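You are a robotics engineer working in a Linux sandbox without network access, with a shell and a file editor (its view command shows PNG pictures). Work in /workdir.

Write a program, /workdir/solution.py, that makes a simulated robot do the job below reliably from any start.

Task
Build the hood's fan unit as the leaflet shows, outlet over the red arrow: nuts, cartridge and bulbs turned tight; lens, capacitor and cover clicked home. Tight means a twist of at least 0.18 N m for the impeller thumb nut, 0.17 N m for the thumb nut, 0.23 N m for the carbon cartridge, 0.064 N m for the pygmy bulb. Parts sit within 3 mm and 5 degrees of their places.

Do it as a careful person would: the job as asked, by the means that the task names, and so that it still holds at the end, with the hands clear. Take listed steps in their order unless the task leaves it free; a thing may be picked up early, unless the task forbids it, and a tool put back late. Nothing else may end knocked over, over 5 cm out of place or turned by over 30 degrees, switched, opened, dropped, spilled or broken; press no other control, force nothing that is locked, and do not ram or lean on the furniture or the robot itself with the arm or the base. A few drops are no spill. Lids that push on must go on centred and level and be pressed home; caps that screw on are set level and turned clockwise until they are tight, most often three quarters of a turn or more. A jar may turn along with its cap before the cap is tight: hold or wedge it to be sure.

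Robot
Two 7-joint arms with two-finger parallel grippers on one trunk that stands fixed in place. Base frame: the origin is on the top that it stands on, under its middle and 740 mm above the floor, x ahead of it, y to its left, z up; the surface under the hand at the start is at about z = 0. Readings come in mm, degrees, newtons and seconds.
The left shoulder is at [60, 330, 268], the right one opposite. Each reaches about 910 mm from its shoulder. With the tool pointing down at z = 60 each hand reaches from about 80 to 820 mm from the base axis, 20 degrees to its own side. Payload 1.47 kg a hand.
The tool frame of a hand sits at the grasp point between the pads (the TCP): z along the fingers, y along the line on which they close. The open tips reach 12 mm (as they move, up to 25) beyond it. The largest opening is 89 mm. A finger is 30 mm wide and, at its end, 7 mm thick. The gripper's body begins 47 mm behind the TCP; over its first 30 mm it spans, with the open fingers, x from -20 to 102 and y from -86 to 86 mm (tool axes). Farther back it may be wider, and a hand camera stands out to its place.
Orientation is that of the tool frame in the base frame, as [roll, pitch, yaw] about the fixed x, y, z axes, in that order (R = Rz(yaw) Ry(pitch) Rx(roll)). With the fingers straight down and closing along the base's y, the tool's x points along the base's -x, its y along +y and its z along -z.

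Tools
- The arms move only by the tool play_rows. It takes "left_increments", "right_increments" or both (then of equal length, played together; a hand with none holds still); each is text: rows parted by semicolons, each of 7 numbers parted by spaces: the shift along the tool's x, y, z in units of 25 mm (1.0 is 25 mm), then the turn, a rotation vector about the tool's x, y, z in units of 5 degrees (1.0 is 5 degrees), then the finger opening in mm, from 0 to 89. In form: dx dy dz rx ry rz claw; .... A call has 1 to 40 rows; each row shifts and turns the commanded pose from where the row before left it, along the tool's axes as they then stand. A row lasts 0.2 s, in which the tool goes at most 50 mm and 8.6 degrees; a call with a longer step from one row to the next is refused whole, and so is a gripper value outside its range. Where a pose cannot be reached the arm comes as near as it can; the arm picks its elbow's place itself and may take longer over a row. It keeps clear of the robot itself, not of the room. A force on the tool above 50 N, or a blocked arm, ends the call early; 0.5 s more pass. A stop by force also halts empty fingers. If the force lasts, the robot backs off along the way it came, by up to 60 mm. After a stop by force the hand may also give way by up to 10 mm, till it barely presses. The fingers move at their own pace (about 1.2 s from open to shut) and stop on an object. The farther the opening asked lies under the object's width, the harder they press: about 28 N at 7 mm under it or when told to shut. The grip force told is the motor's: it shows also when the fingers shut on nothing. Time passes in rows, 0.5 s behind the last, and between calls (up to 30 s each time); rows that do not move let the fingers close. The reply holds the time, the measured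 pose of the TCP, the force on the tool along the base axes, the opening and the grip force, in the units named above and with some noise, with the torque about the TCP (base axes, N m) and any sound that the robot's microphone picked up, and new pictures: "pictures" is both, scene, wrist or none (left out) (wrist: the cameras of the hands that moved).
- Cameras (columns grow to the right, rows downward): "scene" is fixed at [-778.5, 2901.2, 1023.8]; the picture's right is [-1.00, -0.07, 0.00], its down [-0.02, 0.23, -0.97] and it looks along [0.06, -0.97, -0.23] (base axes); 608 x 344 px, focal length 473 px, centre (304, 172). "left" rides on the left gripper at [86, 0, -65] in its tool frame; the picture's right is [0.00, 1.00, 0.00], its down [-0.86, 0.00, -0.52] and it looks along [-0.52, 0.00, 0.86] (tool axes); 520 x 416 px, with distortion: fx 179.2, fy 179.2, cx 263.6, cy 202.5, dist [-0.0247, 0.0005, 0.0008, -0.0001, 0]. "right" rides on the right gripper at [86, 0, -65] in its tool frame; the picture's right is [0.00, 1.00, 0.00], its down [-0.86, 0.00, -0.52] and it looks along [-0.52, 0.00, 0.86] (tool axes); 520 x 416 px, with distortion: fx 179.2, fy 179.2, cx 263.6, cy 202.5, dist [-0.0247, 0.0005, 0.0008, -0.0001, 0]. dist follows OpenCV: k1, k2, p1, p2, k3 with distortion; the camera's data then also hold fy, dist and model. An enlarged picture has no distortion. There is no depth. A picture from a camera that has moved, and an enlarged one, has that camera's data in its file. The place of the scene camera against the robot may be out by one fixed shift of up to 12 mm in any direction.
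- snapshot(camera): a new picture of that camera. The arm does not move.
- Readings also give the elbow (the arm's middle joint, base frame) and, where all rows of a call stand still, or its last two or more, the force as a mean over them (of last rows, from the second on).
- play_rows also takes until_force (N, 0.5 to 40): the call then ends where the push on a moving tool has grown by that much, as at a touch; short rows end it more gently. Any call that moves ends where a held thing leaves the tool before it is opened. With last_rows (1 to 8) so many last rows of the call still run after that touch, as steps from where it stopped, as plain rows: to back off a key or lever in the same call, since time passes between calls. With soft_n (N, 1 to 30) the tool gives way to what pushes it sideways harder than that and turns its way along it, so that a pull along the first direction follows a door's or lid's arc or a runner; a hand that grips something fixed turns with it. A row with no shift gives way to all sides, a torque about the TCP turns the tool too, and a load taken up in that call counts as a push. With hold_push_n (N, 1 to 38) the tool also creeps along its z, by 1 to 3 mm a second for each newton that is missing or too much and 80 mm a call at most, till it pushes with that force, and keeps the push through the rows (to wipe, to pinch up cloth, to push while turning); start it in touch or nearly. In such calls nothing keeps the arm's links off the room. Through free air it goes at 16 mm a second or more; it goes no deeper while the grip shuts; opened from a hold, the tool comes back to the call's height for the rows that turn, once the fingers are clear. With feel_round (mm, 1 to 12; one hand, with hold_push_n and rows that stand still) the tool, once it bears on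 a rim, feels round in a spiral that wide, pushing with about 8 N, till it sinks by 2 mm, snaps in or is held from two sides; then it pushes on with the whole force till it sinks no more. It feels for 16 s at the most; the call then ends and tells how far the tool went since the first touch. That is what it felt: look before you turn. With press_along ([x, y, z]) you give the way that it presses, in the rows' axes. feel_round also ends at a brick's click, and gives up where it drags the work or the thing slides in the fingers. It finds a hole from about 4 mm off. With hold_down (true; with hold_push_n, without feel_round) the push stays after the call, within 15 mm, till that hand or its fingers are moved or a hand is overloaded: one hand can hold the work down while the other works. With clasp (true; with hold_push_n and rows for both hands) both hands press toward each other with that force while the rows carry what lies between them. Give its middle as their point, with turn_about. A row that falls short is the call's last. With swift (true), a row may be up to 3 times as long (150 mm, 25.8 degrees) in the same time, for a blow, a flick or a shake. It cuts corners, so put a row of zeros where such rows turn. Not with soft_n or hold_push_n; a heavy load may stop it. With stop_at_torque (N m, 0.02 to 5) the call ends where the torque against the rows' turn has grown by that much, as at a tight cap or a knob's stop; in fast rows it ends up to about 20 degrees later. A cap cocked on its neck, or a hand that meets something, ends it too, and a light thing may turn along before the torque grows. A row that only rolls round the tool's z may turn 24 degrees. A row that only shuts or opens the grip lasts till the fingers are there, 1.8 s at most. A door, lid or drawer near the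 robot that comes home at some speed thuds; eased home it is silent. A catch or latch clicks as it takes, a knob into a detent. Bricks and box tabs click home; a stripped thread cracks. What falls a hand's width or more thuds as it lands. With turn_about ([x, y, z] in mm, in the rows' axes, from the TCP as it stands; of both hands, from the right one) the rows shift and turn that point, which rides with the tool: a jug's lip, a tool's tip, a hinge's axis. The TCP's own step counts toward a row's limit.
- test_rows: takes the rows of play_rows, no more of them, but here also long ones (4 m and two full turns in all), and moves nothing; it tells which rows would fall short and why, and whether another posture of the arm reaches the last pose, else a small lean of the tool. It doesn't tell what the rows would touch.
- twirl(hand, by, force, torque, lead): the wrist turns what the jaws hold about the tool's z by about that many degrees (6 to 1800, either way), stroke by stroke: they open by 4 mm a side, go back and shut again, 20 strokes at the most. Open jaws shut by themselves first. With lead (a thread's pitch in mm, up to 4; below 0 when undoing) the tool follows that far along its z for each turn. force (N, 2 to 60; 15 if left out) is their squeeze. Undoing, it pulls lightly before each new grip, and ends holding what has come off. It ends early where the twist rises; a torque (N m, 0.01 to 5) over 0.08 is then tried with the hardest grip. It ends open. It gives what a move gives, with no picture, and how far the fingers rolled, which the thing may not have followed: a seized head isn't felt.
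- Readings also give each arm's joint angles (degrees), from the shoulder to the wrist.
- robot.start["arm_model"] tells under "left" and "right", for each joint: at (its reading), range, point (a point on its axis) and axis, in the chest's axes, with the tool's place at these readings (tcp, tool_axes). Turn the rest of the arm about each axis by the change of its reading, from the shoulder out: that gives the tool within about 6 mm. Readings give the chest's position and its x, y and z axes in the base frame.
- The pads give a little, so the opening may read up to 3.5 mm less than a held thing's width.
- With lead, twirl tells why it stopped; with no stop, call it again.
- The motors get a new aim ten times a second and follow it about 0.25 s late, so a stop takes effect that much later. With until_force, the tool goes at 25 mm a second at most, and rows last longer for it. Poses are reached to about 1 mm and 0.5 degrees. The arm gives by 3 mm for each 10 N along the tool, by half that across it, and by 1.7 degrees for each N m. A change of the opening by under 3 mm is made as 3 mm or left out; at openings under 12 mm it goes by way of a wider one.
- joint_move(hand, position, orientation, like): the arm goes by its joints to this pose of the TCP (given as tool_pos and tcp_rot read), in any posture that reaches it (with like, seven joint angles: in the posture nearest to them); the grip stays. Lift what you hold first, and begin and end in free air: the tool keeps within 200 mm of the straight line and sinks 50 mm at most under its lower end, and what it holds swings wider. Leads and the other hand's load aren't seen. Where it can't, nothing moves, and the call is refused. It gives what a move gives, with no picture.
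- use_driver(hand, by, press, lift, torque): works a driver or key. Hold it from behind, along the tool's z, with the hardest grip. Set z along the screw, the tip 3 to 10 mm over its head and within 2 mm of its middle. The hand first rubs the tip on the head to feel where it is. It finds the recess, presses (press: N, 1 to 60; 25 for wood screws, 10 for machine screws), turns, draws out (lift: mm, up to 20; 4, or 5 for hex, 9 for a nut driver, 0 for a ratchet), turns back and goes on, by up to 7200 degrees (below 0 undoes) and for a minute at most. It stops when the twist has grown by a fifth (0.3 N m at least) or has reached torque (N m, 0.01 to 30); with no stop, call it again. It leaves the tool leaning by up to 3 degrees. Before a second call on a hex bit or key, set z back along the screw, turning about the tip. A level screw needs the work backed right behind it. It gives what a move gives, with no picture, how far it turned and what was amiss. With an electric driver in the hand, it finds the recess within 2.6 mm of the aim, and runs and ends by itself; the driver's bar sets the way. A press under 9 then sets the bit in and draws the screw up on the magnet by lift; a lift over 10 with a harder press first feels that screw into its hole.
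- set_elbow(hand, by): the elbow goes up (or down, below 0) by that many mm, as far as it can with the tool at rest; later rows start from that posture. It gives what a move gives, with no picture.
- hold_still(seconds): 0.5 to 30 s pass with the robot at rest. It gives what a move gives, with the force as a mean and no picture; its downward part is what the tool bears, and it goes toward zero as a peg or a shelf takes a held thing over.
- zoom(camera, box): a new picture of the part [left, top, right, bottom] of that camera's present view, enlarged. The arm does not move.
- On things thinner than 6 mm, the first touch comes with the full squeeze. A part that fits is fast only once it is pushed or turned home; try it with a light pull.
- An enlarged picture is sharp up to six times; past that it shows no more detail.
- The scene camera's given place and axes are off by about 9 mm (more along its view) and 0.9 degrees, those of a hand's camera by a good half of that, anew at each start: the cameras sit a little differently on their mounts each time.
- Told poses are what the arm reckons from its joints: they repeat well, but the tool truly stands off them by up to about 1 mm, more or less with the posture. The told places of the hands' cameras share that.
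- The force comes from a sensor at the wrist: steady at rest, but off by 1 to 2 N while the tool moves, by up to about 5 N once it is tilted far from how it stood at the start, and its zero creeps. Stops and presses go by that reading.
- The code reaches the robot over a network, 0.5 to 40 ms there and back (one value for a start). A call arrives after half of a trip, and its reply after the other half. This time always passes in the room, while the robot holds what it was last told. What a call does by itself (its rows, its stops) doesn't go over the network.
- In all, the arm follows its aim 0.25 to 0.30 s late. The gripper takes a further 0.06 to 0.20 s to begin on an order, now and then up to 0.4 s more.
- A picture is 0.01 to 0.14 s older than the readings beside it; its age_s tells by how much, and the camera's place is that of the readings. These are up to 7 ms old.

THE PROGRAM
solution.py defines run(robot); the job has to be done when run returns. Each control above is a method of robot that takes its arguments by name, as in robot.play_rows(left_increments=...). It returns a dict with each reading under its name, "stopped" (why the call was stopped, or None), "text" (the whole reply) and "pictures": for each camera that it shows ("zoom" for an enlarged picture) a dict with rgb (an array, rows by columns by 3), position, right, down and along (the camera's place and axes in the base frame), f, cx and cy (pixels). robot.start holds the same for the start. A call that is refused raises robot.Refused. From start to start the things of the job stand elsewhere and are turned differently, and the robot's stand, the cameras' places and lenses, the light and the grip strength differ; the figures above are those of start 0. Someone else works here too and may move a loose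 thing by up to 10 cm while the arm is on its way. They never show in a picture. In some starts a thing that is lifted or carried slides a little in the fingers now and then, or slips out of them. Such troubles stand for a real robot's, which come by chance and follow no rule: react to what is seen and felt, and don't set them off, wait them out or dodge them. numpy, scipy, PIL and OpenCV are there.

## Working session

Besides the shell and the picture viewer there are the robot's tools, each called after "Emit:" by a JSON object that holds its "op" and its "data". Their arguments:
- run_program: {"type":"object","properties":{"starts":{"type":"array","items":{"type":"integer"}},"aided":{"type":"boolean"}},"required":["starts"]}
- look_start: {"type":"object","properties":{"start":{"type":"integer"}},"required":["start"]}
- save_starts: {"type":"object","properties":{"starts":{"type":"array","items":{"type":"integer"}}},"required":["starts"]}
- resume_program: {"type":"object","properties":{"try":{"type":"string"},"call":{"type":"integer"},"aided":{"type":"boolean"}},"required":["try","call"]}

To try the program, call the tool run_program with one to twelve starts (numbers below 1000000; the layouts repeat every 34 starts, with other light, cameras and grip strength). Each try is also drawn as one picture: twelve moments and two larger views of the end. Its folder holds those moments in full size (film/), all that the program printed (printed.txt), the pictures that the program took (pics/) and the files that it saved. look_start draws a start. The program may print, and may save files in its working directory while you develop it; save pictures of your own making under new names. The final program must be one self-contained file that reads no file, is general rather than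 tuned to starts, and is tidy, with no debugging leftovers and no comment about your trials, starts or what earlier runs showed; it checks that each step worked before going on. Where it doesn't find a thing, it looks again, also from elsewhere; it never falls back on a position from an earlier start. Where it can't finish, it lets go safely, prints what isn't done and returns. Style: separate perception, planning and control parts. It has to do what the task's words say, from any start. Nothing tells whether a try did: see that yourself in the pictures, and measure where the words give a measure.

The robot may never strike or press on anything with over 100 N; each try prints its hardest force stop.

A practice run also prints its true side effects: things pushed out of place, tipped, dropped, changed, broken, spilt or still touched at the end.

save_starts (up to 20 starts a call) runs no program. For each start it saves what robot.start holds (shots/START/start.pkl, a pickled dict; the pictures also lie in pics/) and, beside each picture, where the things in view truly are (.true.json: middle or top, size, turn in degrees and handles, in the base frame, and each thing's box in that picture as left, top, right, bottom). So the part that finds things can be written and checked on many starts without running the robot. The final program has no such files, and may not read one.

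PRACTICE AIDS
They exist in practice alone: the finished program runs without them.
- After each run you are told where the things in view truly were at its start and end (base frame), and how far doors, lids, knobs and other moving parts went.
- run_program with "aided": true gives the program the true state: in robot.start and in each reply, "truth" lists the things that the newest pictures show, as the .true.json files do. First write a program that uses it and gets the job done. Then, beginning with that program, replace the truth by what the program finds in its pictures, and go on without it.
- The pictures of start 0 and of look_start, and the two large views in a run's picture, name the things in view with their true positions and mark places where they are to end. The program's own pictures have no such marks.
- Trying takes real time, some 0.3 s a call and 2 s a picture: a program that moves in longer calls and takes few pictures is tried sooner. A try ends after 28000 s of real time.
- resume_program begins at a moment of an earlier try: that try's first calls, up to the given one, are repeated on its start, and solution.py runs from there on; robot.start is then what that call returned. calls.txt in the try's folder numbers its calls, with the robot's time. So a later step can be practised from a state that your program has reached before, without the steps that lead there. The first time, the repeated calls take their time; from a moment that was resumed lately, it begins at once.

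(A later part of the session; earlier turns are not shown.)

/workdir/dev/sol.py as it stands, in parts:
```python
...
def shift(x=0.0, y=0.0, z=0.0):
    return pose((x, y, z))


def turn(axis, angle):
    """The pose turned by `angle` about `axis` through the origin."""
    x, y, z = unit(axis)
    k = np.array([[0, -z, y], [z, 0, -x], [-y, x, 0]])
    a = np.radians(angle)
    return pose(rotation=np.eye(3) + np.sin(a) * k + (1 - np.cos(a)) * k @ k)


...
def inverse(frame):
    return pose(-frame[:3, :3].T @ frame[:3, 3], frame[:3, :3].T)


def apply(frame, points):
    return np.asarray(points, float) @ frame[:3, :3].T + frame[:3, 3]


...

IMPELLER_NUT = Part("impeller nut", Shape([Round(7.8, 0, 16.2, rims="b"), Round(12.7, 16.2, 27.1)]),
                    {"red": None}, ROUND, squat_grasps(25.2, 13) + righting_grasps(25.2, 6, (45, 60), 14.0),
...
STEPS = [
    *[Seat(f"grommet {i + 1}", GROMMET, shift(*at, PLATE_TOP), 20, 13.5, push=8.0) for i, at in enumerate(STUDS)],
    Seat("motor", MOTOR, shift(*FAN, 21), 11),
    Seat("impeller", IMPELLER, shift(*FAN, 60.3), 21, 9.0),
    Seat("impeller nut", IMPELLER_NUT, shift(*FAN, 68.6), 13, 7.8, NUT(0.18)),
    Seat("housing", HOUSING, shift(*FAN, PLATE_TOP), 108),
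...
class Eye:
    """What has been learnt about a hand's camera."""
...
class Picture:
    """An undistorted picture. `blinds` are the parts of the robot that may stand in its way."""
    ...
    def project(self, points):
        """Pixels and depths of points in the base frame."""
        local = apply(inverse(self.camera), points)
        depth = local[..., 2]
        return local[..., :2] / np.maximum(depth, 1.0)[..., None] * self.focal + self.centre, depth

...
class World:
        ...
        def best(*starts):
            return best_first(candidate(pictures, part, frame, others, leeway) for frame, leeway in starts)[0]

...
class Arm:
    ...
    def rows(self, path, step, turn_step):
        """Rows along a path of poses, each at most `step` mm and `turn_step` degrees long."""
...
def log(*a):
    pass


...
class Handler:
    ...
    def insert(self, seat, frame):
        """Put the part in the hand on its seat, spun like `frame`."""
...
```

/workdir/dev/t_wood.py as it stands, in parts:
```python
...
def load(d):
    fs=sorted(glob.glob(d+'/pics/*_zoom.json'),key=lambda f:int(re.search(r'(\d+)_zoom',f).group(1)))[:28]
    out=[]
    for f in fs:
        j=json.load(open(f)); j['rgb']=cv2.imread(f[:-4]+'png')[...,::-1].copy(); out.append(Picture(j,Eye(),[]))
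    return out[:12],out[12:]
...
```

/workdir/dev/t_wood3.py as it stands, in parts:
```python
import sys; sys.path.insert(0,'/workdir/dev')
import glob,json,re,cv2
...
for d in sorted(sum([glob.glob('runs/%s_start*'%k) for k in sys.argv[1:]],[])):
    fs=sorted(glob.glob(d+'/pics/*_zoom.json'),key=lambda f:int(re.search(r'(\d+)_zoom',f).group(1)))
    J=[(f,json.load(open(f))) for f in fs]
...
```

Emit:
{"op": "run_program", "data": {"starts": [410,412,413,414,415,416,417,418,419,420,421,422]}}

```text
start 410: the program ran to its end; ended at 1330 s after 863 calls; force stops 0; side effects: none; picture: runs/061_start410/film.png
truly, at the start (base frame, mm): fan plate middle [344.0, -210.0, 60.0], turned -90.0 degrees; rubber grommet middle [165.0, -243.0, 5.0], turned -74.0 degrees; rubber grommet middle [347.0, 279.0, 5.0], turned -169.0 degrees; fan motor middle [289.0, 4.0, 30.0], turned -101.0 degrees; impeller middle [293.0, 135.0, 18.0], turned -3.0 degrees; fan housing middle [555.0, 113.0, 45.0], turned 172.0 degrees; fan guard middle [207.0, -456.0, 11.0], turned 0.0 degrees; impeller thumb nut middle [176.0, 246.0, 14.0], turned 28.0 degrees; thumb nut middle [352.0, -527.0, 9.0], turned -20.0 degrees; thumb nut middle [361.0, -605.0, 9.0], turned 79.0 degrees; carbon cartridge middle [449.0, -463.0, 20.0], turned -92.0 degrees; pygmy bulb middle [392.0, 18.0, 13.0], turned -9.0 degrees; pygmy bulb middle [506.0, -26.0, 13.0], turned -2.0 degrees; lamp lens middle [651.0, -561.0, 25.0], turned 138.0 degrees; capacitor middle [520.0, -361.0, 12.0], turned -147.0 degrees; terminal cover middle [516.0, -235.0, 11.0], turned 81.0 degrees
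truly, at the end (base frame, mm): fan plate middle [344.0, -210.0, 60.0], turned -90.0 degrees; rubber grommet middle [408.0, -166.0, 17.0], turned -74.0 degrees; rubber grommet middle [354.0, -197.0, 17.0], turned -23.0 degrees; fan motor middle [381.0, -165.0, 51.0], turned -91.0 degrees; impeller middle [372.0, -165.0, 78.0], turned -39.0 degrees; fan housing middle [378.0, -166.0, 57.0], turned -90.0 degrees; fan guard middle [373.0, -166.0, 113.0], turned 90.0 degrees; impeller thumb nut middle [372.0, -165.0, 82.0], turned 89.0 degrees; thumb nut middle [372.0, -76.0, 115.0], turned -165.0 degrees; thumb nut middle [372.0, -254.0, 115.0], turned 171.0 degrees; carbon cartridge middle [373.0, -166.0, 126.0], turned -1.0 degrees; pygmy bulb middle [337.0, -322.0, 51.0], turned 133.0 degrees; pygmy bulb middle [407.0, -322.0, 51.0], turned 170.0 degrees; lamp lens middle [372.0, -322.0, 50.0], turned -90.0 degrees; capacitor middle [254.0, -241.0, 38.0], turned 132.0 degrees; terminal cover middle [254.0, -121.0, 23.0], turned -89.0 degrees
The fan unit is built.

start 412: the program ran to its end; ended at 1231 s after 793 calls; force stops 0; side effects: none; picture: runs/061_start412/film.png
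truly, at the start (base frame, mm): fan plate middle [350.0, -123.0, 60.0], turned -91.0 degrees; rubber grommet middle [211.0, 298.0, 5.0], turned 63.0 degrees; rubber grommet middle [406.0, 66.0, 5.0], turned -173.0 degrees; rubber grommet middle [391.0, 115.0, 5.0], turned 105.0 degrees; fan motor middle [57.0, 215.0, 30.0], turned 88.0 degrees; impeller middle [171.0, 131.0, 18.0], turned 86.0 degrees; fan housing middle [548.0, 312.0, 45.0], turned 131.0 degrees; fan guard middle [248.0, -417.0, 11.0], turned -113.0 degrees; impeller thumb nut middle [225.0, 246.0, 14.0], turned 142.0 degrees; thumb nut middle [97.0, -91.0, 9.0], turned 52.0 degrees; thumb nut middle [302.0, -602.0, 9.0], turned 46.0 degrees; carbon cartridge middle [484.0, -355.0, 20.0], turned -90.0 degrees; pygmy bulb middle [528.0, 48.0, 33.0], turned -88.0 degrees; pygmy bulb middle [530.0, -8.0, 33.0], turned -88.0 degrees; lamp lens middle [518.0, -520.0, 25.0], turned -141.0 degrees; capacitor middle [517.0, -238.0, 12.0], turned -100.0 degrees
truly, at the end (base frame, mm): fan plate middle [350.0, -123.0, 60.0], turned -90.0 degrees; rubber grommet middle [360.0, -110.0, 17.0], turned 62.0 degrees; rubber grommet middle [415.0, -79.0, 17.0], turned 15.0 degrees; rubber grommet middle [361.0, -47.0, 17.0], turned 14.0 degrees; impeller middle [379.0, -79.0, 78.0], turned -147.0 degrees; fan housing middle [385.0, -80.0, 57.0], turned -90.0 degrees; fan guard middle [379.0, -80.0, 113.0], turned 89.0 degrees; impeller thumb nut middle [378.0, -79.0, 82.0], turned -173.0 degrees; thumb nut middle [379.0, 10.0, 115.0], turned -1.0 degrees; thumb nut middle [378.0, -168.0, 115.0], turned 35.0 degrees; carbon cartridge middle [379.0, -80.0, 126.0], turned -64.0 degrees; pygmy bulb middle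 [412.0, -236.0, 51.0], turned -45.0 degrees; pygmy bulb middle [342.0, -235.0, 51.0], turned -30.0 degrees; lamp lens middle [377.0, -236.0, 50.0], turned 89.0 degrees; capacitor middle [260.0, -153.0, 38.0], turned 132.0 degrees; terminal cover middle [261.0, -33.0, 23.0], turned 89.0 degrees
The fan unit is built.

start 413: the program ran to its end; ended at 1307 s after 849 calls; force stops 0; side effects: none; picture: runs/061_start413/film.png
truly, at the start (base frame, mm): fan plate middle [328.0, -5.0, 60.0], turned -93.0 degrees; rubber grommet middle [163.0, -115.0, 5.0], turned -120.0 degrees; rubber grommet middle [112.0, 90.0, 5.0], turned 89.0 degrees; rubber grommet middle [217.0, 209.0, 5.0], turned -172.0 degrees; fan motor middle [323.0, 215.0, 30.0], turned -90.0 degrees; impeller middle [253.0, 376.0, 18.0], turned -77.0 degrees; fan housing middle [512.0, 418.0, 45.0], turned 7.0 degrees; fan guard middle [287.0, -313.0, 11.0], turned -99.0 degrees; impeller thumb nut middle [137.0, 154.0, 14.0], turned 7.0 degrees; thumb nut middle [151.0, -446.0, 9.0], turned 66.0 degrees; thumb nut middle [441.0, -509.0, 9.0], turned -5.0 degrees; carbon cartridge middle [479.0, -274.0, 20.0], turned -167.0 degrees; pygmy bulb middle [508.0, 266.0, 13.0], turned -137.0 degrees; pygmy bulb middle [516.0, 108.0, 33.0], turned -89.0 degrees; lamp lens middle [502.0, -392.0, 38.0], turned -92.0 degrees; capacitor middle [521.0, -107.0, 12.0], turned 49.0 degrees
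truly, at the end (base frame, mm): fan plate middle [328.0, -5.0, 60.0], turned -93.0 degrees; rubber grommet middle [338.0, 8.0, 17.0], turned 2.0 degrees; rubber grommet middle [342.0, 70.0, 17.0], turned 171.0 degrees; rubber grommet middle [394.0, 36.0, 17.0], turned 168.0 degrees; fan motor middle [353.0, 31.0, 51.0], turned 145.0 degrees; impeller middle [358.0, 39.0, 78.0], turned 113.0 degrees; fan housing middle [365.0, 37.0, 57.0], turned -93.0 degrees; fan guard middle [358.0, 37.0, 113.0], turned 87.0 degrees; impeller thumb nut middle [358.0, 38.0, 82.0], turned 123.0 degrees; thumb nut middle [363.0, 127.0, 115.0], turned 148.0 degrees; thumb nut middle [353.0, -51.0, 115.0], turned 57.0 degrees; carbon cartridge middle [358.0, 37.0, 126.0], turned 177.0 degrees; pygmy bulb middle [384.0, -120.0, 51.0], turned 163.0 degrees; pygmy bulb middle [314.0, -116.0, 51.0], turned -123.0 degrees; lamp lens middle [349.0, -118.0, 50.0], turned -94.0 degrees; capacitor middle [236.0, -30.0, 38.0], turned -126.0 degrees
grommet 3: the grommet isn't where it was
The fan unit is built.

start 414: the program ran to its end; ended at 1587 s after 1004 calls; force stops 0; side effects: none; picture: runs/061_start414/film.png
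truly, at the start (base frame, mm): fan plate middle [344.0, -110.0, 60.0], turned -90.0 degrees; rubber grommet middle [170.0, 33.0, 5.0], turned -51.0 degrees; rubber grommet middle [287.0, 185.0, 5.0], turned 42.0 degrees; rubber grommet middle [187.0, -238.0, 5.0], turned -112.0 degrees; fan motor middle [73.0, 108.0, 30.0], turned -84.0 degrees; impeller middle [261.0, 357.0, 18.0], turned 124.0 degrees; fan housing middle [481.0, 213.0, 45.0], turned -175.0 degrees; fan guard middle [284.0, -417.0, 11.0], turned -87.0 degrees; impeller thumb nut middle [415.0, 392.0, 14.0], turned 53.0 degrees; thumb nut middle [118.0, -515.0, 9.0], turned 20.0 degrees; thumb nut middle [156.0, -339.0, 9.0], turned -21.0 degrees; carbon cartridge middle [462.0, -386.0, 20.0], turned -92.0 degrees; pygmy bulb middle [308.0, 81.0, 13.0], turned 129.0 degrees; pygmy bulb middle [529.0, -29.0, 33.0], turned -93.0 degrees; lamp lens middle [486.0, -569.0, 25.0], turned -78.0 degrees; capacitor middle [533.0, -232.0, 12.0], turned -39.0 degrees
truly, at the end (base frame, mm): fan plate middle [344.0, -110.0, 60.0], turned -90.0 degrees; rubber grommet middle [408.0, -65.0, 17.0], turned -25.0 degrees; rubber grommet middle [354.0, -34.0, 17.0], turned 32.0 degrees; rubber grommet middle [353.0, -96.0, 17.0], turned -153.0 degrees; fan motor middle [367.0, -73.0, 51.0], turned 149.0 degrees; impeller middle [372.0, -65.0, 78.0], turned 126.0 degrees; fan housing middle [379.0, -64.0, 57.0], turned -90.0 degrees; fan guard middle [372.0, -65.0, 113.0], turned -90.0 degrees; impeller thumb nut middle [372.0, -65.0, 82.0], turned -140.0 degrees; thumb nut middle [372.0, -154.0, 115.0], turned 87.0 degrees; thumb nut middle [371.0, 24.0, 115.0], turned -77.0 degrees; carbon cartridge middle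 [372.0, -65.0, 126.0], turned 0.0 degrees; pygmy bulb middle [407.0, -222.0, 51.0], turned 135.0 degrees; pygmy bulb middle [337.0, -222.0, 51.0], turned 45.0 degrees; lamp lens middle [372.0, -222.0, 50.0], turned -90.0 degrees; capacitor middle [254.0, -140.0, 38.0], turned -155.0 degrees
motor: the right arm did not get through: stopped in row 4 (right hand): the held thing left the tool; the commanded pose is now the measured one
impeller: the impeller isn't where it was
The fan unit is built.

start 415: the program ran to its end; ended at 1298 s after 821 calls; force stops 0; side effects: none; picture: runs/061_start415/film.png
truly, at the start (base frame, mm): fan plate middle [339.0, -117.0, 60.0], turned -89.0 degrees; rubber grommet middle [265.0, 105.0, 5.0], turned -70.0 degrees; rubber grommet middle [348.0, 193.0, 5.0], turned -121.0 degrees; rubber grommet middle [263.0, 153.0, 5.0], turned -160.0 degrees; fan motor middle [112.0, 151.0, 30.0], turned -13.0 degrees; impeller middle [234.0, 332.0, 18.0], turned -84.0 degrees; fan housing middle [464.0, 155.0, 45.0], turned -91.0 degrees; fan guard middle [259.0, -392.0, 11.0], turned -176.0 degrees; impeller thumb nut middle [441.0, 384.0, 14.0], turned 29.0 degrees; thumb nut middle [230.0, -550.0, 9.0], turned -117.0 degrees; carbon cartridge middle [483.0, -353.0, 20.0], turned -91.0 degrees; pygmy bulb middle [533.0, 12.0, 33.0], turned -98.0 degrees; pygmy bulb middle [525.0, -43.0, 33.0], turned -98.0 degrees; lamp lens middle [483.0, -496.0, 25.0], turned 65.0 degrees; capacitor middle [527.0, -230.0, 12.0], turned -78.0 degrees; terminal cover middle [527.0, -127.0, 11.0], turned 115.0 degrees
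truly, at the end (base frame, mm): fan plate middle [339.0, -117.0, 60.0], turned -89.0 degrees; rubber grommet middle [403.0, -71.0, 17.0], turned 2.0 degrees; rubber grommet middle [349.0, -104.0, 17.0], turned -137.0 degrees; rubber grommet middle [348.0, -40.0, 17.0], turned 133.0 degrees; impeller middle [366.0, -71.0, 78.0], turned -77.0 degrees; fan housing middle [374.0, -73.0, 57.0], turned -89.0 degrees; fan guard middle [367.0, -73.0, 113.0], turned 91.0 degrees; impeller thumb nut middle [367.0, -72.0, 82.0], turned -29.0 degrees; thumb nut middle [368.0, -161.0, 115.0], turned -18.0 degrees; carbon cartridge middle [367.0, -73.0, 126.0], turned 1.0 degrees; pygmy bulb middle [404.0, -228.0, 51.0], turned 1.0 degrees; pygmy bulb middle [334.0, -229.0, 51.0], turned 60.0 degrees; lamp lens middle [369.0, -229.0, 50.0], turned -89.0 degrees; capacitor middle [250.0, -149.0, 38.0], turned 135.0 degrees; terminal cover middle [248.0, -29.0, 23.0], turned 91.0 degrees
The fan unit is built.

start 416: the program ran to its end; ended at 1331 s after 859 calls; force stops 0; side effects: none; picture: runs/061_start416/film.png
truly, at the start (base frame, mm): fan plate middle [305.0, -125.0, 60.0], turned -83.0 degrees; rubber grommet middle [248.0, 89.0, 5.0], turned -14.0 degrees; rubber grommet middle [363.0, 80.0, 5.0], turned -54.0 degrees; fan motor middle [441.0, 364.0, 30.0], turned -63.0 degrees; impeller middle [263.0, 235.0, 18.0], turned -92.0 degrees; fan housing middle [506.0, 189.0, 45.0], turned -92.0 degrees; fan guard middle [264.0, -459.0, 11.0], turned 6.0 degrees; impeller thumb nut middle [149.0, 254.0, 14.0], turned -148.0 degrees; thumb nut middle [366.0, -600.0, 9.0], turned -13.0 degrees; thumb nut middle [523.0, -572.0, 9.0],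 turned -23.0 degrees; carbon cartridge middle [456.0, -382.0, 20.0], turned 8.0 degrees; pygmy bulb middle [307.0, 91.0, 13.0], turned 83.0 degrees; pygmy bulb middle [163.0, 95.0, 13.0], turned 94.0 degrees; lamp lens middle [503.0, -492.0, 38.0], turned -88.0 degrees; capacitor middle [496.0, -209.0, 12.0], turned -174.0 degrees; terminal cover middle [508.0, -124.0, 11.0], turned -79.0 degrees
truly, at the end (base frame, mm): fan plate middle [304.0, -126.0, 60.0], turned -84.0 degrees; rubber grommet middle [306.0, -49.0, 17.0], turned -113.0 degrees; rubber grommet middle [363.0, -74.0, 17.0], turned -168.0 degrees; fan motor middle [323.0, -87.0, 51.0], turned 155.0 degrees; impeller middle [327.0, -78.0, 78.0], turned -145.0 degrees; fan housing middle [335.0, -79.0, 57.0], turned -84.0 degrees; fan guard middle [327.0, -78.0, 113.0], turned -84.0 degrees; impeller thumb nut middle [327.0, -79.0, 82.0], turned -68.0 degrees; thumb nut middle [318.0, 10.0, 115.0], turned -61.0 degrees; thumb nut middle [336.0, -167.0, 115.0], turned -71.0 degrees; carbon cartridge middle [327.0, -78.0, 126.0], turned -174.0 degrees; pygmy bulb middle [378.0, -231.0, 51.0], turned 119.0 degrees; pygmy bulb middle [309.0, -239.0, 51.0], turned -9.0 degrees; lamp lens middle [343.0, -235.0, 50.0], turned -84.0 degrees; capacitor middle [217.0, -166.0, 38.0], turned -103.0 degrees; terminal cover middle [205.0, -46.0, 23.0], turned -84.0 degrees
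bulb 2: the bulb isn't where it was
The fan unit is built.

start 417: the program ran to its end; ended at 1457 s after 928 calls; force stops 0; side effects: none; picture: runs/061_start417/film.png
truly, at the start (base frame, mm): fan plate middle [344.0, -110.0, 60.0], turned -90.0 degrees; rubber grommet middle [159.0, -19.0, 5.0], turned 99.0 degrees; rubber grommet middle [166.0, -154.0, 5.0], turned -11.0 degrees; fan motor middle [261.0, 126.0, 30.0], turned -117.0 degrees; impeller middle [235.0, 355.0, 18.0], turned -3.0 degrees; fan housing middle [469.0, 198.0, 45.0], turned -89.0 degrees; fan guard middle [282.0, -389.0, 11.0], turned -86.0 degrees; impeller thumb nut middle [158.0, 180.0, 14.0], turned -9.0 degrees; thumb nut middle [102.0, -212.0, 9.0], turned -62.0 degrees; thumb nut middle [257.0, -611.0, 9.0], turned -130.0 degrees; carbon cartridge middle [467.0, -346.0, 20.0], turned -89.0 degrees; pygmy bulb middle [463.0, 381.0, 13.0], turned -25.0 degrees; pygmy bulb middle [620.0, 136.0, 13.0], turned -6.0 degrees; lamp lens middle [503.0, -476.0, 25.0], turned -95.0 degrees; capacitor middle [512.0, -243.0, 12.0], turned 7.0 degrees; terminal cover middle [520.0, -179.0, 11.0], turned -28.0 degrees
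truly, at the end (base frame, mm): fan plate middle [343.0, -111.0, 60.0], turned -90.0 degrees; rubber grommet middle [408.0, -66.0, 17.0], turned -169.0 degrees; rubber grommet middle [353.0, -34.0, 17.0], turned 61.0 degrees; fan motor middle [366.0, -73.0, 51.0], turned 149.0 degrees; impeller middle [371.0, -66.0, 78.0], turned -88.0 degrees; fan housing middle [378.0, -66.0, 57.0], turned -90.0 degrees; fan guard middle [372.0, -65.0, 113.0], turned -90.0 degrees; impeller thumb nut middle [371.0, -65.0, 82.0], turned 127.0 degrees; thumb nut middle [370.0, 24.0, 115.0], turned -53.0 degrees; thumb nut middle [372.0, -154.0, 115.0], turned 139.0 degrees; carbon cartridge middle [372.0, -65.0, 126.0], turned -180.0 degrees; pygmy bulb middle [407.0, -222.0, 51.0], turned 24.0 degrees; pygmy bulb middle [337.0, -223.0, 51.0], turned 132.0 degrees; lamp lens middle [372.0, -222.0, 50.0], turned -90.0 degrees; capacitor middle [254.0, -141.0, 38.0], turned 131.0 degrees; terminal cover middle [253.0, -21.0, 23.0], turned 90.0 degrees
thumb nut 1: the thumb nut isn't on its thread
The fan unit is built.

start 418: the program ran to its end; ended at 1810 s after 1140 calls; force stops 0; side effects: none; picture: runs/061_start418/film.png
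truly, at the start (base frame, mm): fan plate middle [301.0, 19.0, 60.0], turned -95.0 degrees; rubber grommet middle [247.0, 335.0, 5.0], turned 12.0 degrees; rubber grommet middle [171.0, 296.0, 5.0], turned 31.0 degrees; fan motor middle [347.0, 257.0, 30.0], turned -68.0 degrees; impeller middle [321.0, 471.0, 18.0], turned -100.0 degrees; fan housing middle [573.0, 380.0, 45.0], turned -118.0 degrees; fan guard middle [302.0, -296.0, 11.0], turned -98.0 degrees; thumb nut middle [256.0, -470.0, 9.0], turned -116.0 degrees; carbon cartridge middle [482.0, -252.0, 20.0], turned -94.0 degrees; pygmy bulb middle [492.0, 191.0, 13.0], turned 97.0 degrees; pygmy bulb middle [560.0, 46.0, 13.0], turned -72.0 degrees; lamp lens middle [604.0, -400.0, 25.0], turned -62.0 degrees; capacitor middle [466.0, -355.0, 12.0], turned 0.0 degrees; terminal cover middle [499.0, -73.0, 11.0], turned -119.0 degrees; leaflet middle [673.0, -30.0, 133.0], turned -90.0 degrees; bulb holder middle [521.0, 80.0, 10.0], turned -90.0 degrees
truly, at the end (base frame, mm): fan plate middle [300.0, 20.0, 60.0], turned -95.0 degrees; rubber grommet middle [368.0, 59.0, 17.0], turned -114.0 degrees; rubber grommet middle [316.0, 96.0, 17.0], turned -5.0 degrees; fan motor middle [328.0, 71.0, 51.0], turned 24.0 degrees; impeller middle [331.0, 63.0, 78.0], turned 96.0 degrees; fan housing middle [339.0, 62.0, 57.0], turned -95.0 degrees; fan guard middle [332.0, 61.0, 113.0], turned -95.0 degrees; thumb nut middle [324.0, -26.0, 115.0], turned 169.0 degrees; carbon cartridge middle [332.0, 61.0, 126.0], turned -6.0 degrees; pygmy bulb middle [353.0, -97.0, 51.0], turned 56.0 degrees; pygmy bulb middle [283.0, -91.0, 51.0], turned 138.0 degrees; lamp lens middle [318.0, -94.0, 50.0], turned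 85.0 degrees; capacitor middle [208.0, -2.0, 38.0], turned 70.0 degrees; terminal cover middle [218.0, 118.0, 23.0], turned 85.0 degrees
thumb nut 1: the left arm did not get through: stopped in row 3 (left hand): the force on the tool changed by as much as was asked; the commanded pose now lies on the row's line, as far along as the tool got
thumb nut 1: the left arm found no way
bulb 2: the bulb isn't where it was
capacitor: the capacitor isn't where it was
The fan unit is built.

start 419: the program ran to its end; ended at 1344 s after 851 calls; force stops 0; side effects: none; picture: runs/061_start419/film.png
truly, at the start (base frame, mm): fan plate middle [323.0, -228.0, 60.0], turned -95.0 degrees; rubber grommet middle [185.0, -28.0, 5.0], turned 140.0 degrees; rubber grommet middle [125.0, -171.0, 5.0], turned 25.0 degrees; rubber grommet middle [287.0, 164.0, 5.0], turned 7.0 degrees; fan motor middle [289.0, 49.0, 30.0], turned -91.0 degrees; impeller middle [377.0, 182.0, 18.0], turned -88.0 degrees; fan housing middle [556.0, 134.0, 45.0], turned -97.0 degrees; fan guard middle [142.0, -556.0, 11.0], turned -52.0 degrees; impeller thumb nut middle [513.0, 275.0, 14.0], turned 58.0 degrees; thumb nut middle [497.0, -695.0, 9.0], turned 90.0 degrees; thumb nut middle [425.0, -714.0, 9.0], turned -73.0 degrees; carbon cartridge middle [410.0, -482.0, 20.0], turned 179.0 degrees; pygmy bulb middle [420.0, 27.0, 13.0], turned 104.0 degrees; pygmy bulb middle [523.0, -207.0, 13.0], turned -69.0 degrees; lamp lens middle [380.0, -616.0, 25.0], turned 89.0 degrees; capacitor middle [545.0, -526.0, 12.0], turned 11.0 degrees
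truly, at the end (base frame, mm): fan plate middle [323.0, -228.0, 60.0], turned -95.0 degrees; rubber grommet middle [334.0, -216.0, 17.0], turned 45.0 degrees; fan motor middle [364.0, -187.0, 51.0], turned -96.0 degrees; impeller middle [356.0, -186.0, 78.0], turned 164.0 degrees; fan housing middle [362.0, -187.0, 57.0], turned -95.0 degrees; fan guard middle [354.0, -186.0, 113.0], turned 85.0 degrees; impeller thumb nut middle [355.0, -186.0, 82.0], turned 116.0 degrees; thumb nut middle [348.0, -275.0, 115.0], turned -163.0 degrees; carbon cartridge middle [354.0, -186.0, 126.0], turned -5.0 degrees; pygmy bulb middle [307.0, -339.0, 51.0], turned 129.0 degrees; pygmy bulb middle [377.0, -345.0, 51.0], turned 69.0 degrees; lamp lens middle [342.0, -342.0, 50.0], turned 86.0 degrees; capacitor middle [231.0, -251.0, 38.0], turned 130.0 degrees; terminal cover middle [241.0, -131.0, 23.0], turned -95.0 degrees
The fan unit is built.

start 420: the program ran to its end; ended at 1328 s after 862 calls; force stops 0; side effects: none; picture: runs/061_start420/film.png
truly, at the start (base frame, mm): fan plate middle [252.0, -198.0, 60.0], turned -91.0 degrees; rubber grommet middle [88.0, -211.0, 5.0], turned -46.0 degrees; rubber grommet middle [243.0, 38.0, 5.0], turned -95.0 degrees; fan motor middle [160.0, 33.0, 30.0], turned -69.0 degrees; impeller middle [4.0, 176.0, 18.0], turned 134.0 degrees; fan housing middle [379.0, 238.0, 45.0], turned 173.0 degrees; fan guard middle [109.0, -528.0, 11.0], turned 22.0 degrees; impeller thumb nut middle [164.0, 270.0, 14.0], turned 149.0 degrees; thumb nut middle [540.0, -639.0, 9.0], turned -33.0 degrees; thumb nut middle [304.0, -481.0, 9.0], turned -79.0 degrees; carbon cartridge middle [493.0, -526.0,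 20.0], turned 80.0 degrees; pygmy bulb middle [423.0, 73.0, 13.0], turned 80.0 degrees; pygmy bulb middle [437.0, -136.0, 33.0], turned -86.0 degrees; lamp lens middle [325.0, -645.0, 25.0], turned 157.0 degrees; capacitor middle [439.0, -231.0, 12.0], turned -75.0 degrees; terminal cover middle [362.0, 82.0, 11.0], turned -175.0 degrees
truly, at the end (base frame, mm): fan plate middle [253.0, -198.0, 60.0], turned -91.0 degrees; rubber grommet middle [264.0, -121.0, 17.0], turned -141.0 degrees; rubber grommet middle [317.0, -155.0, 17.0], turned 133.0 degrees; fan motor middle [291.0, -154.0, 51.0], turned -93.0 degrees; fan housing middle [288.0, -155.0, 57.0], turned -91.0 degrees; fan guard middle [282.0, -153.0, 113.0], turned 89.0 degrees; impeller thumb nut middle [281.0, -153.0, 82.0], turned -164.0 degrees; thumb nut middle [280.0, -242.0, 115.0], turned -143.0 degrees; thumb nut middle [283.0, -65.0, 115.0], turned -83.0 degrees; carbon cartridge middle [282.0, -153.0, 126.0], turned -1.0 degrees; pygmy bulb middle [313.0, -311.0, 51.0], turned 124.0 degrees; pygmy bulb middle [243.0, -310.0, 51.0], turned 29.0 degrees; lamp lens middle [278.0, -310.0, 50.0], turned -91.0 degrees; capacitor middle [162.0, -226.0, 38.0], turned 130.0 degrees; terminal cover middle [164.0, -106.0, 23.0], turned 88.0 degrees
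The fan unit is built.

start 421: the program ran to its end; ended at 1262 s after 799 calls; force stops 0; side effects: none; picture: runs/061_start421/film.png
truly, at the start (base frame, mm): fan plate middle [350.0, -15.0, 60.0], turned -86.0 degrees; rubber grommet middle [156.0, 223.0, 5.0], turned 106.0 degrees; rubber grommet middle [80.0, 178.0, 5.0], turned 15.0 degrees; rubber grommet middle [91.0, 112.0, 5.0], turned -162.0 degrees; fan motor middle [286.0, 230.0, 30.0], turned -73.0 degrees; impeller middle [308.0, 430.0, 18.0], turned -3.0 degrees; fan housing middle [472.0, 269.0, 45.0], turned -91.0 degrees; fan guard middle [304.0, -290.0, 11.0], turned -90.0 degrees; impeller thumb nut middle [29.0, 103.0, 14.0], turned 90.0 degrees; thumb nut middle [162.0, -198.0, 9.0], turned 139.0 degrees; thumb nut middle [82.0, -175.0, 9.0], turned 88.0 degrees; carbon cartridge middle [471.0, -259.0, 20.0], turned -90.0 degrees; pygmy bulb middle [538.0, 94.0, 33.0], turned -95.0 degrees; pygmy bulb middle [533.0, 38.0, 33.0], turned -95.0 degrees; lamp lens middle [382.0, -458.0, 25.0], turned 68.0 degrees; capacitor middle [512.0, -447.0, 12.0], turned 97.0 degrees
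truly, at the end (base frame, mm): fan plate middle [349.0, -14.0, 60.0], turned -86.0 degrees; rubber grommet middle [410.0, 35.0, 17.0], turned 151.0 degrees; fan motor middle [370.0, 25.0, 51.0], turned 153.0 degrees; impeller middle [374.0, 33.0, 78.0], turned -80.0 degrees; fan housing middle [380.0, 33.0, 57.0], turned -86.0 degrees; fan guard middle [373.0, 33.0, 113.0], turned -86.0 degrees; thumb nut middle [368.0, 122.0, 115.0], turned -108.0 degrees; thumb nut middle [380.0, -56.0, 115.0], turned 49.0 degrees; carbon cartridge middle [373.0, 33.0, 126.0], turned -176.0 degrees; pygmy bulb middle [420.0, -121.0, 51.0], turned -146.0 degrees; pygmy bulb middle [350.0, -126.0, 51.0], turned 169.0 degrees; lamp lens middle [385.0, -123.0, 50.0], turned 94.0 degrees; capacitor middle [262.0, -50.0, 38.0], turned 139.0 degrees; terminal cover middle [253.0, 70.0, 23.0], turned -87.0 degrees
The fan unit is built.

start 422: the program ran to its end; ended at 1212 s after 788 calls; force stops 0; side effects: none; picture: runs/061_start422/film.png
truly, at the start (base frame, mm): fan plate middle [300.0, 329.0, 60.0], turned -91.0 degrees; rubber grommet middle [255.0, 561.0, 5.0], turned -77.0 degrees; rubber grommet middle [271.0, 647.0, 5.0], turned 93.0 degrees; rubber grommet middle [320.0, 555.0, 5.0], turned -34.0 degrees; fan motor middle [171.0, 826.0, 30.0], turned 63.0 degrees; impeller middle [19.0, 480.0, 18.0], turned 21.0 degrees; fan housing middle [541.0, 721.0, 45.0], turned 48.0 degrees; fan guard middle [176.0, 34.0, 11.0], turned 166.0 degrees; impeller thumb nut middle [70.0, 698.0, 14.0], turned -110.0 degrees; thumb nut middle [367.0, -16.0, 9.0], turned -4.0 degrees; carbon cartridge middle [422.0, 96.0, 20.0], turned -87.0 degrees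; pygmy bulb middle [478.0, 429.0, 33.0], turned -91.0 degrees; pygmy bulb middle [476.0, 373.0, 33.0], turned -91.0 degrees; lamp lens middle [525.0, -49.0, 25.0], turned -89.0 degrees; capacitor middle [486.0, 218.0, 12.0], turned 115.0 degrees; terminal cover middle [584.0, 54.0, 11.0], turned -85.0 degrees
truly, at the end (base frame, mm): fan plate middle [300.0, 329.0, 60.0], turned -91.0 degrees; rubber grommet middle [311.0, 405.0, 17.0], turned -112.0 degrees; rubber grommet middle [310.0, 342.0, 17.0], turned 168.0 degrees; rubber grommet middle [365.0, 372.0, 17.0], turned -33.0 degrees; fan motor middle [338.0, 373.0, 51.0], turned -92.0 degrees; impeller middle [329.0, 373.0, 78.0], turned -79.0 degrees; fan housing middle [336.0, 372.0, 57.0], turned -91.0 degrees; fan guard middle [328.0, 372.0, 113.0], turned -91.0 degrees; impeller thumb nut middle [329.0, 373.0, 82.0], turned -114.0 degrees; thumb nut middle [327.0, 284.0, 115.0], turned -82.0 degrees; thumb nut middle [330.0, 462.0, 115.0], turned 60.0 degrees; carbon cartridge middle [328.0, 372.0, 126.0], turned 179.0 degrees; pygmy bulb middle [361.0, 215.0, 51.0], turned -166.0 degrees; pygmy bulb middle [291.0, 217.0, 51.0], turned -152.0 degrees; lamp lens middle [326.0, 216.0, 50.0], turned 89.0 degrees; capacitor middle [209.0, 300.0, 38.0], turned -78.0 degrees
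The fan unit is built.
```

```bash
cd /workdir; cat > dev/t_412.py <<'EOF'
import sys; sys.path.insert(0,'/workdir/dev')
import glob,json,re,cv2
from sol import *
d='runs/061_start412'
fs=sorted(glob.glob(d+'/pics/*_zoom.json'),key=lambda f:int(re.search(r'(\d+)_zoom',f).group(1)))
c=np.array([379,-80,140.]); ims=[]
for f in fs:
    n=int(re.search(r'(\d+)_zoom',f).group(1)); j=json.load(open(f))
    if n<int(sys.argv[1]): continue
    j['rgb']=cv2.imread(f[:-4]+'png'); p=Picture(j,Eye(),[])
    sq=c+np.array([[80,80,0],[80,-80,0],[-80,-80,0],[-80,80,0]])
    loc=apply(inverse(p.camera),sq)
    if (loc[:,2]<10).any(): continue
    uv=p.project(sq)[0]; m=p.project(c[None])[0][0]
    if not(0<m[0]<p.size[0] and 0<m[1]<p.size[1]): continue
    H=cv2.getPerspectiveTransform(np.float32(uv),np.float32([[0,0],[200,0],[200,200],[0,200]]))
    im=cv2.warpPerspective((255*(j['rgb']/255.)**0.6).astype(np.uint8),H,(200,200)); cv2.putText(im,str(n),(3,15),0,0.5,(0,255,0)); ims.append(im)
ims=ims[-24:]; ims+=[np.zeros((200,200,3),np.uint8)]*(-len(ims)%6)
cv2.imwrite('v/a.png',np.vstack([np.hstack(ims[i:i+6]) for i in range(0,len(ims),6)]))
EOF
OMP_NUM_THREADS=1 timeout 60 python dev/t_412.py 380; grep -n "^CARTRIDGE" -A8 src/b_parts.py; awk 'NR>=440 && NR<=640 {printf "%s:%s%s ", $1, $2, substr($4,1,1)}' runs/061_start412/calls.txt
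```

```text
219:CARTRIDGE = Part("cartridge", Shape(
220-    [Round(60.1, 0, 22.1), Block((55.7, 12.1), 22.1, 39.5, rims="tv")], [circle(0, 0, 22.1, 55.7)]),
221-    {"dark": None, "blue": 1}, spins(2),
222-    [pinch(pose(), 12.1, 24.5, pitch, cost=abs(pitch) / 4)[0] for pitch in (0, -20, 20)])
223-
224-BULB = Part("bulb", Shape(
225-    [Round(6.8, 4, 21.7, rims=""), Round(3, 0, 4, top=6.8, rims=""), Round(7.5, 21.7, 29.6, top=13, rims="b"),
226-     Round(13, 29.6, 47, rims=""), Round(13, 47, 54.2, top=10.3, rims="t"), Round(10.3, 54.2, 57, top=3, rims="")]),
227-    {"pale": None}, ROUND, slender_grasps(26, 23), [lying(13, 57)],
440:672.2p 441:672.3z 442:674.3p 443:674.5t 444:678.5p 445:678.5z 446:678.5z 447:680.3p 448:681.3p 449:683.2p 450:684.8p 451:686.6p 452:686.6z 453:689.8p 454:690.7p 455:692.1p 456:695.3p 457:696.8p 458:696.8z 459:700.0p 460:701.0p 461:702.6p 462:706.1p 463:707.7p 464:707.7z 465:710.9p 466:711.9p 467:713.4p 468:716.6p 469:718.0p 470:718.0z 471:721.3p 472:722.3p 473:723.9p 474:727.0p 475:728.8p 476:728.8z 477:732.0p 478:733.0p 479:734.7p 480:737.9p 481:739.2p 482:739.3z 483:742.5p 484:743.4p 485:745.5p 486:748.7p 487:750.5p 488:750.5z 489:753.7p 490:754.6p 491:756.0p 492:759.7p 493:760.8p 494:762.0p 495:763.4p 496:763.4z 497:766.6p 498:767.5p 499:769.6p 500:770.8p 501:772.0p 502:773.1p 503:774.3p 504:775.4p 505:776.6p 506:777.8p 507:778.9p 508:780.1p 509:781.2p 510:782.4p 511:783.6p 512:784.7p 513:785.9p 514:787.2p 515:787.3t 516:788.8p 517:788.8z 518:789.1t 519:795.0p 520:795.1z 521:798.4p 522:799.4p 523:799.4z 524:801.4p 525:803.0p 526:803.0z 527:805.1p 528:805.3t 529:811.1p 530:811.1z 531:811.2z 532:812.9p 533:813.9p 534:814.8p 535:817.3p 536:825.3p 537:826.5p 538:827.6p 539:828.8p 540:829.9p 541:831.1p 542:832.3p 543:833.4p 544:834.6p 545:835.7p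 546:836.9p 547:838.1p 548:839.2p 549:840.4p 550:842.1p 551:842.2t 552:843.5p 553:843.6z 554:846.2t 555:847.4p 556:850.0j 557:853.7j 558:857.5j 559:859.8j 560:859.8t 561:862.2p 562:862.2z 563:865.1p 564:866.1p 565:866.1z 566:868.4p 567:869.9p 568:870.0z 569:872.0p 570:872.2t 571:876.5p 572:876.6z 573:876.7z 574:878.2p 575:879.7p 576:887.9p 577:889.1p 578:892.9p 579:894.0p 580:894.0z 581:896.1p 582:897.1p 583:898.4p 584:902.4p 585:903.8p 586:903.8z 587:905.6p 588:906.6p 589:908.1p 590:912.1p 591:913.2p 592:913.3z 593:915.1p 594:916.0p 595:917.4p 596:921.4p 597:922.9p 598:923.0z 599:924.8p 600:925.8p 601:927.3p 602:928.9p 603:930.0p 604:931.2p 605:932.4p 606:933.5p 607:934.7p 608:936.0p 609:936.0t 610:937.4p 611:937.4z 612:939.8t 613:945.8p 614:945.8z 615:948.7p 616:948.7z 617:951.0p 618:952.6p 619:952.6z 620:954.7p 621:954.9t 622:959.2p 623:959.3z 624:959.5z 625:961.2p 626:962.1p 627:963.7p 628:965.5p 629:969.1p 630:970.2p 631:970.3z 632:972.1p 633:973.0p 634:974.4p 635:978.4p 636:980.1p 637:980.1z 638:982.0p 639:982.9p 640:984.3p 
```

View /workdir/v/a.png

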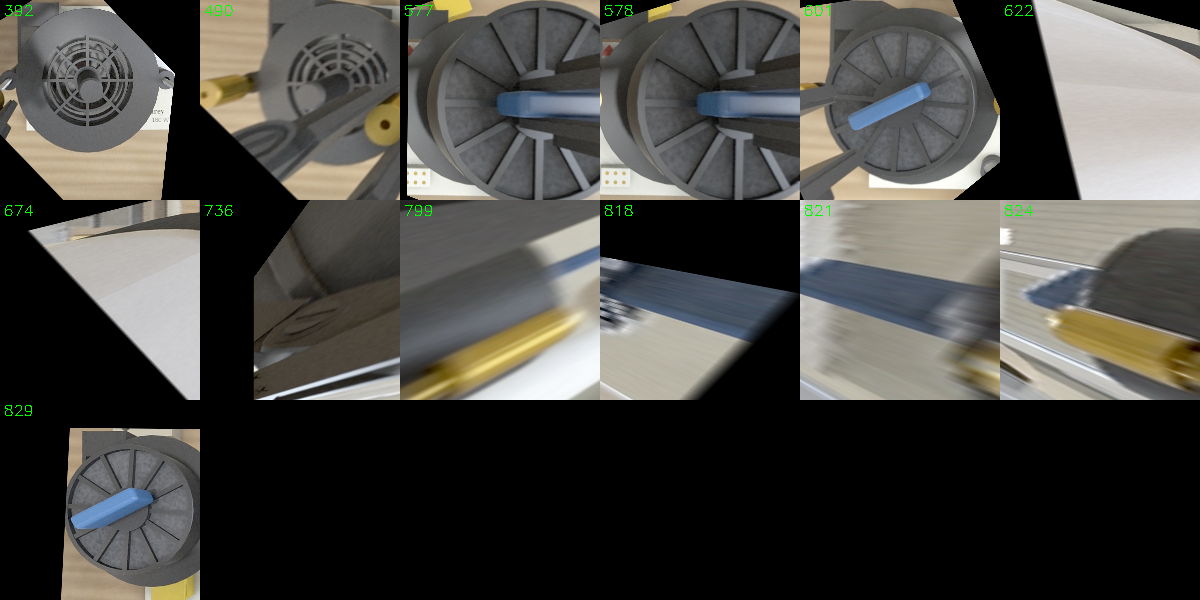

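```bash
cd /workdir; python - <<'EOF'
import glob,re
for f in sorted(glob.glob('runs/05[156]*/log.txt'))+sorted(glob.glob('runs/04[6-9]*/log.txt')):
    on=False; free=[]; st=[]; z=None
    for l in open(f):
        if 'SAVED before' in l: on='cartridge' in l
        if on:
            m=re.search(r'\] turned (\S+) (True|False) (\S+)',l)
            if m:
                a=float(m.group(1))
                (free.append(round(a)) if abs(a)>4 else st.append(float(m.group(3))))
            m=re.search(r'fitted cartridge.*\[(.*)\]',l)
            if m: z=m.group(1).split()[-1]
    if free: print(f[5:-8],free,len(st),st[-3:],z)
EOF
for s in 410 413 414 415; do awk '{d=$2-p; p=$2; if ($4=="play_rows" && d>4.6 && $2>600 && $2<1200) printf "%s:%.1f ", $1, d}' runs/061_start$s/calls.txt; echo; done
```

```text
051_start340 [73] 13 [0.265, 0.255, 0.695] 0.24
051_start341 [75] 10 [0.22, 0.23, 0.59] 0.05
051_start342 [33, 43] 11 [0.23, 0.35, 0.86] -0.43
051_start344 [72] 13 [0.21, 0.25, 0.51] -0.24
051_start345 [71] 14 [0.24, 0.26, 0.86] 0.28
051_start346 [72] 13 [0.26, 0.26, 0.65] -1.03
051_start347 [73] 13 [0.26, 0.26, 0.72] 0.3
051_start348 [23, 52] 12 [0.245, 0.245, 0.715] 0.3
051_start363 [68, 8] 12 [0.225, 0.375, 0.835] 0.17
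051_start367 [44, 31] 11 [0.225, 0.235, 0.485] -0.37
051_start372 [70] 12 [0.2, 0.24, 0.52] -0.53
055_start349 [20, 53] 13 [0.25, 0.24, 0.59] 0.
055_start350 [75] 12 [0.21, 0.34, 0.81] -0.28
055_start351 [31, 43] 12 [0.26, 0.26, 0.75] 0.66
055_start352 [72] 14 [0.21, 0.39, 0.93] -0.17
055_start353 [72] 13 [0.24, 0.23, 0.43] -0.48
055_start354 [72] 13 [0.28, 0.27, 0.54] -0.3
055_start355 [33, 43] 11 [0.225, 0.215, 0.715] -0.29
055_start356 [9, 63] 12 [0.23, 0.22, 0.47] -0.16
055_start357 [72] 13 [0.27, 0.27, 0.68] -0.44
055_start358 [75] 12 [0.245, 0.225, 0.865] -0.31
055_start359 [72] 12 [0.225, 0.235, 0.595] 0.65
055_start360 [71] 13 [0.23, 0.23, 0.48] -0.2
056_start361 [48, 28] 11 [0.215, 0.235, 0.645] 0.02
056_start362 [74] 12 [0.23, 0.32, 0.82] 0.14
056_start364 [72] 14 [0.26, 0.28, 0.9] -0.26
056_start365 [12, 61] 12 [0.225, 0.235, 0.555] 0.39
056_start366 [43, 31] 12 [0.255, 0.305, 0.885] 0.09
056_start368 [75] 12 [0.22, 0.31, 0.82] -0.86
056_start370 [74] 11 [0.225, 0.235, 0.535] 0.03
056_start371 [72] 13 [0.24, 0.23, 0.68] -0.05
056_start373 [76] 11 [0.25, 0.22, 0.71] 0.
056_start375 [74] 12 [0.22, 0.24, 0.52] 0.17
056_start377 [59, 16] 12 [0.25, 0.32, 0.88] -0.34
048_start281 [19, 55] 12 [0.18, 0.21, 0.64] -0.59
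048_start282 [73] 13 [0.24, 0.39, 0.86] 0.22
048_start283 [72] 13 [0.24, 0.23, 0.43] -0.27
048_start284 [19, 55] 11 [0.25, 0.23, 0.46] -0.37
048_start285 [72] 13 [0.25, 0.25, 0.64] -0.99
048_start289 [72] 14 [0.22, 0.31, 0.82] 0.05
048_start290 [74] 12 [0.24, 0.23, 0.64] -0.53
048_start292 [73] 13 [0.225, 0.225, 0.805] 0.3
048_start293 [72] 13 [0.25, 0.26, 0.54] -0.13
048_start306 [76] 11 [0.21, 0.22, 0.7] -0.31
049_start294 [74] 12 [0.24, 0.24, 0.7] -0.17
049_start295 [72] 14 [0.26, 0.24, 0.8] -0.33
049_start296 [72] 13 [0.22, 0.22, 0.55] 0.49
049_start297 [13, 63] 10 [0.23, 0.24, 0.45] 0.14
049_start298 [42, 32] 12 [0.24, 0.25, 0.51] -0.21
049_start299 [73] 13 [0.23, 0.35, 0.84] -0.39
049_start300 [17, 56] 13 [0.23, 0.23, 0.64] 0.22
049_start301 [23, 52] 12 [0.225, 0.215, 0.755] -0.06
049_start303 [75] 12 [0.21, 0.35, 0.89] -0.08
049_start304 [72] 13 [0.26, 0.26, 0.7] -1.06
447:6.4 568:5.6 574:4.9 613:5.0 629:18.2 635:5.6 686:5.6 743:5.8 754:8.0 763:8.6 777:5.3 
398:5.4 560:4.9 576:4.9 610:6.4 621:4.6 667:5.0 695:4.8 733:6.1 743:8.0 
410:7.5 421:8.0 426:5.9 427:5.0 428:17.1 438:8.9 488:4.7 517:4.8 598:5.1 609:5.2 690:5.8 695:4.8 745:5.5 751:5.2 
433:6.2 449:7.9 514:5.8 520:5.0 590:4.7 623:8.0 632:4.9 638:4.8 650:4.8 696:17.6 721:7.0 753:5.4 
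```

View /workdir/runs/061_start412/film.png

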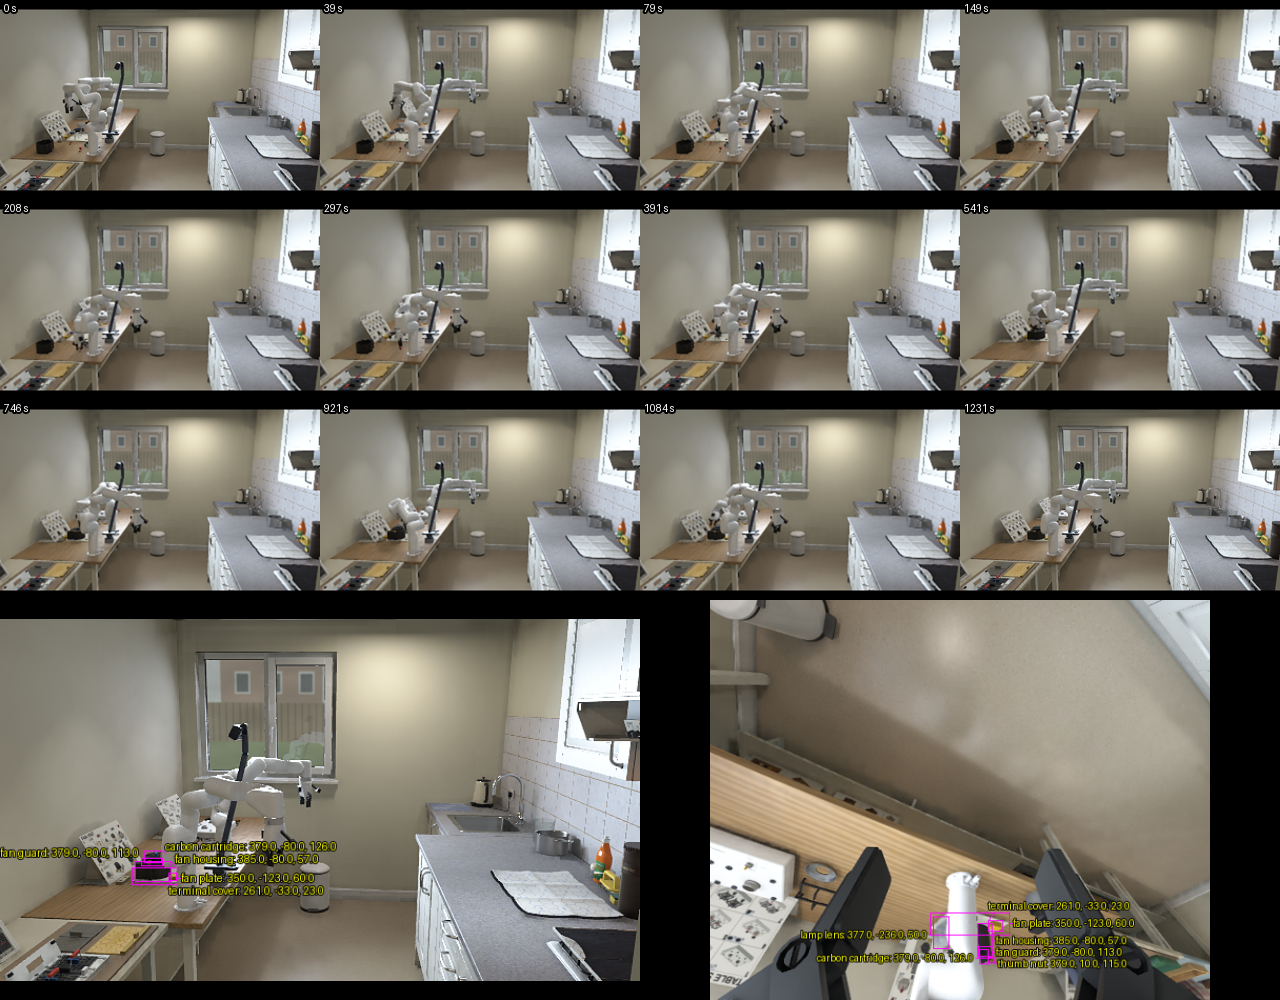

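```bash
cd /workdir; cat > dev/t_end.py <<'EOF'
import sys; sys.path.insert(0,'/workdir/dev')
import glob,json,re,cv2
from sol import *
PL={413:(328,-5,-93),414:(344,-110,-90),415:(339,-117,-89),418:(300,20,-95),419:(323,-228,-95),422:(300,329,-91)}
S={s.name:s for s in STEPS}; rows=[]
for st,(x,y,a) in PL.items():
    P=shift(x,y)@turn(Z,a)
    fs=sorted(glob.glob('runs/061_start%d/pics/*_zoom.json'%st),key=lambda f:int(re.search(r'(\d+)_zoom',f).group(1)))
    J=[(f,json.load(open(f))) for f in fs]; row=[]
    for name in ('impeller nut','thumb nut 1','thumb nut 2','cover','lens'):
        s=S[name]; g=P@s.frame; c=apply(g,s.part.shape.middle); best=None
        for f,j in J:
            p=Picture({**j,'rgb':np.zeros((416,520,3),np.uint8)},Eye(),[]) if False else None
            d=c-np.array(j['position']); z=d@j['along']
            if z<40 or np.linalg.norm(d)>(330 if name=='lens' else 240): continue
            u=j['cx']+j['f']*(d@j['right'])/z; v=j['cy']+j['f']*(d@j['down'])/z
            w=j['f']*s.part.shape.reach/z
            if name!='lens' and w<35: continue
            im_size=cv2.imread(f[:-4]+'png').shape
            if abs(u/im_size[1]-.5)<.2 and abs(v/im_size[0]-.5)<.25: best=f
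        im=cv2.resize((255*(cv2.imread(best[:-4]+'png')/255.)**0.7).astype(np.uint8)[::-1,::-1],(240,192)) if best else np.zeros((192,240,3),np.uint8)
        cv2.putText(im,'%d %s'%(st,name),(3,15),0,0.5,(0,255,0)); row.append(im)
    rows.append(np.hstack(row))
cv2.imwrite('v/a.png',np.vstack(rows))
EOF
OMP_NUM_THREADS=1 timeout 120 python dev/t_end.py; cmp solution.py dev/final_061.py && cmp solution.py runs/061_start422/solution.py && echo same
```

```text
same
```

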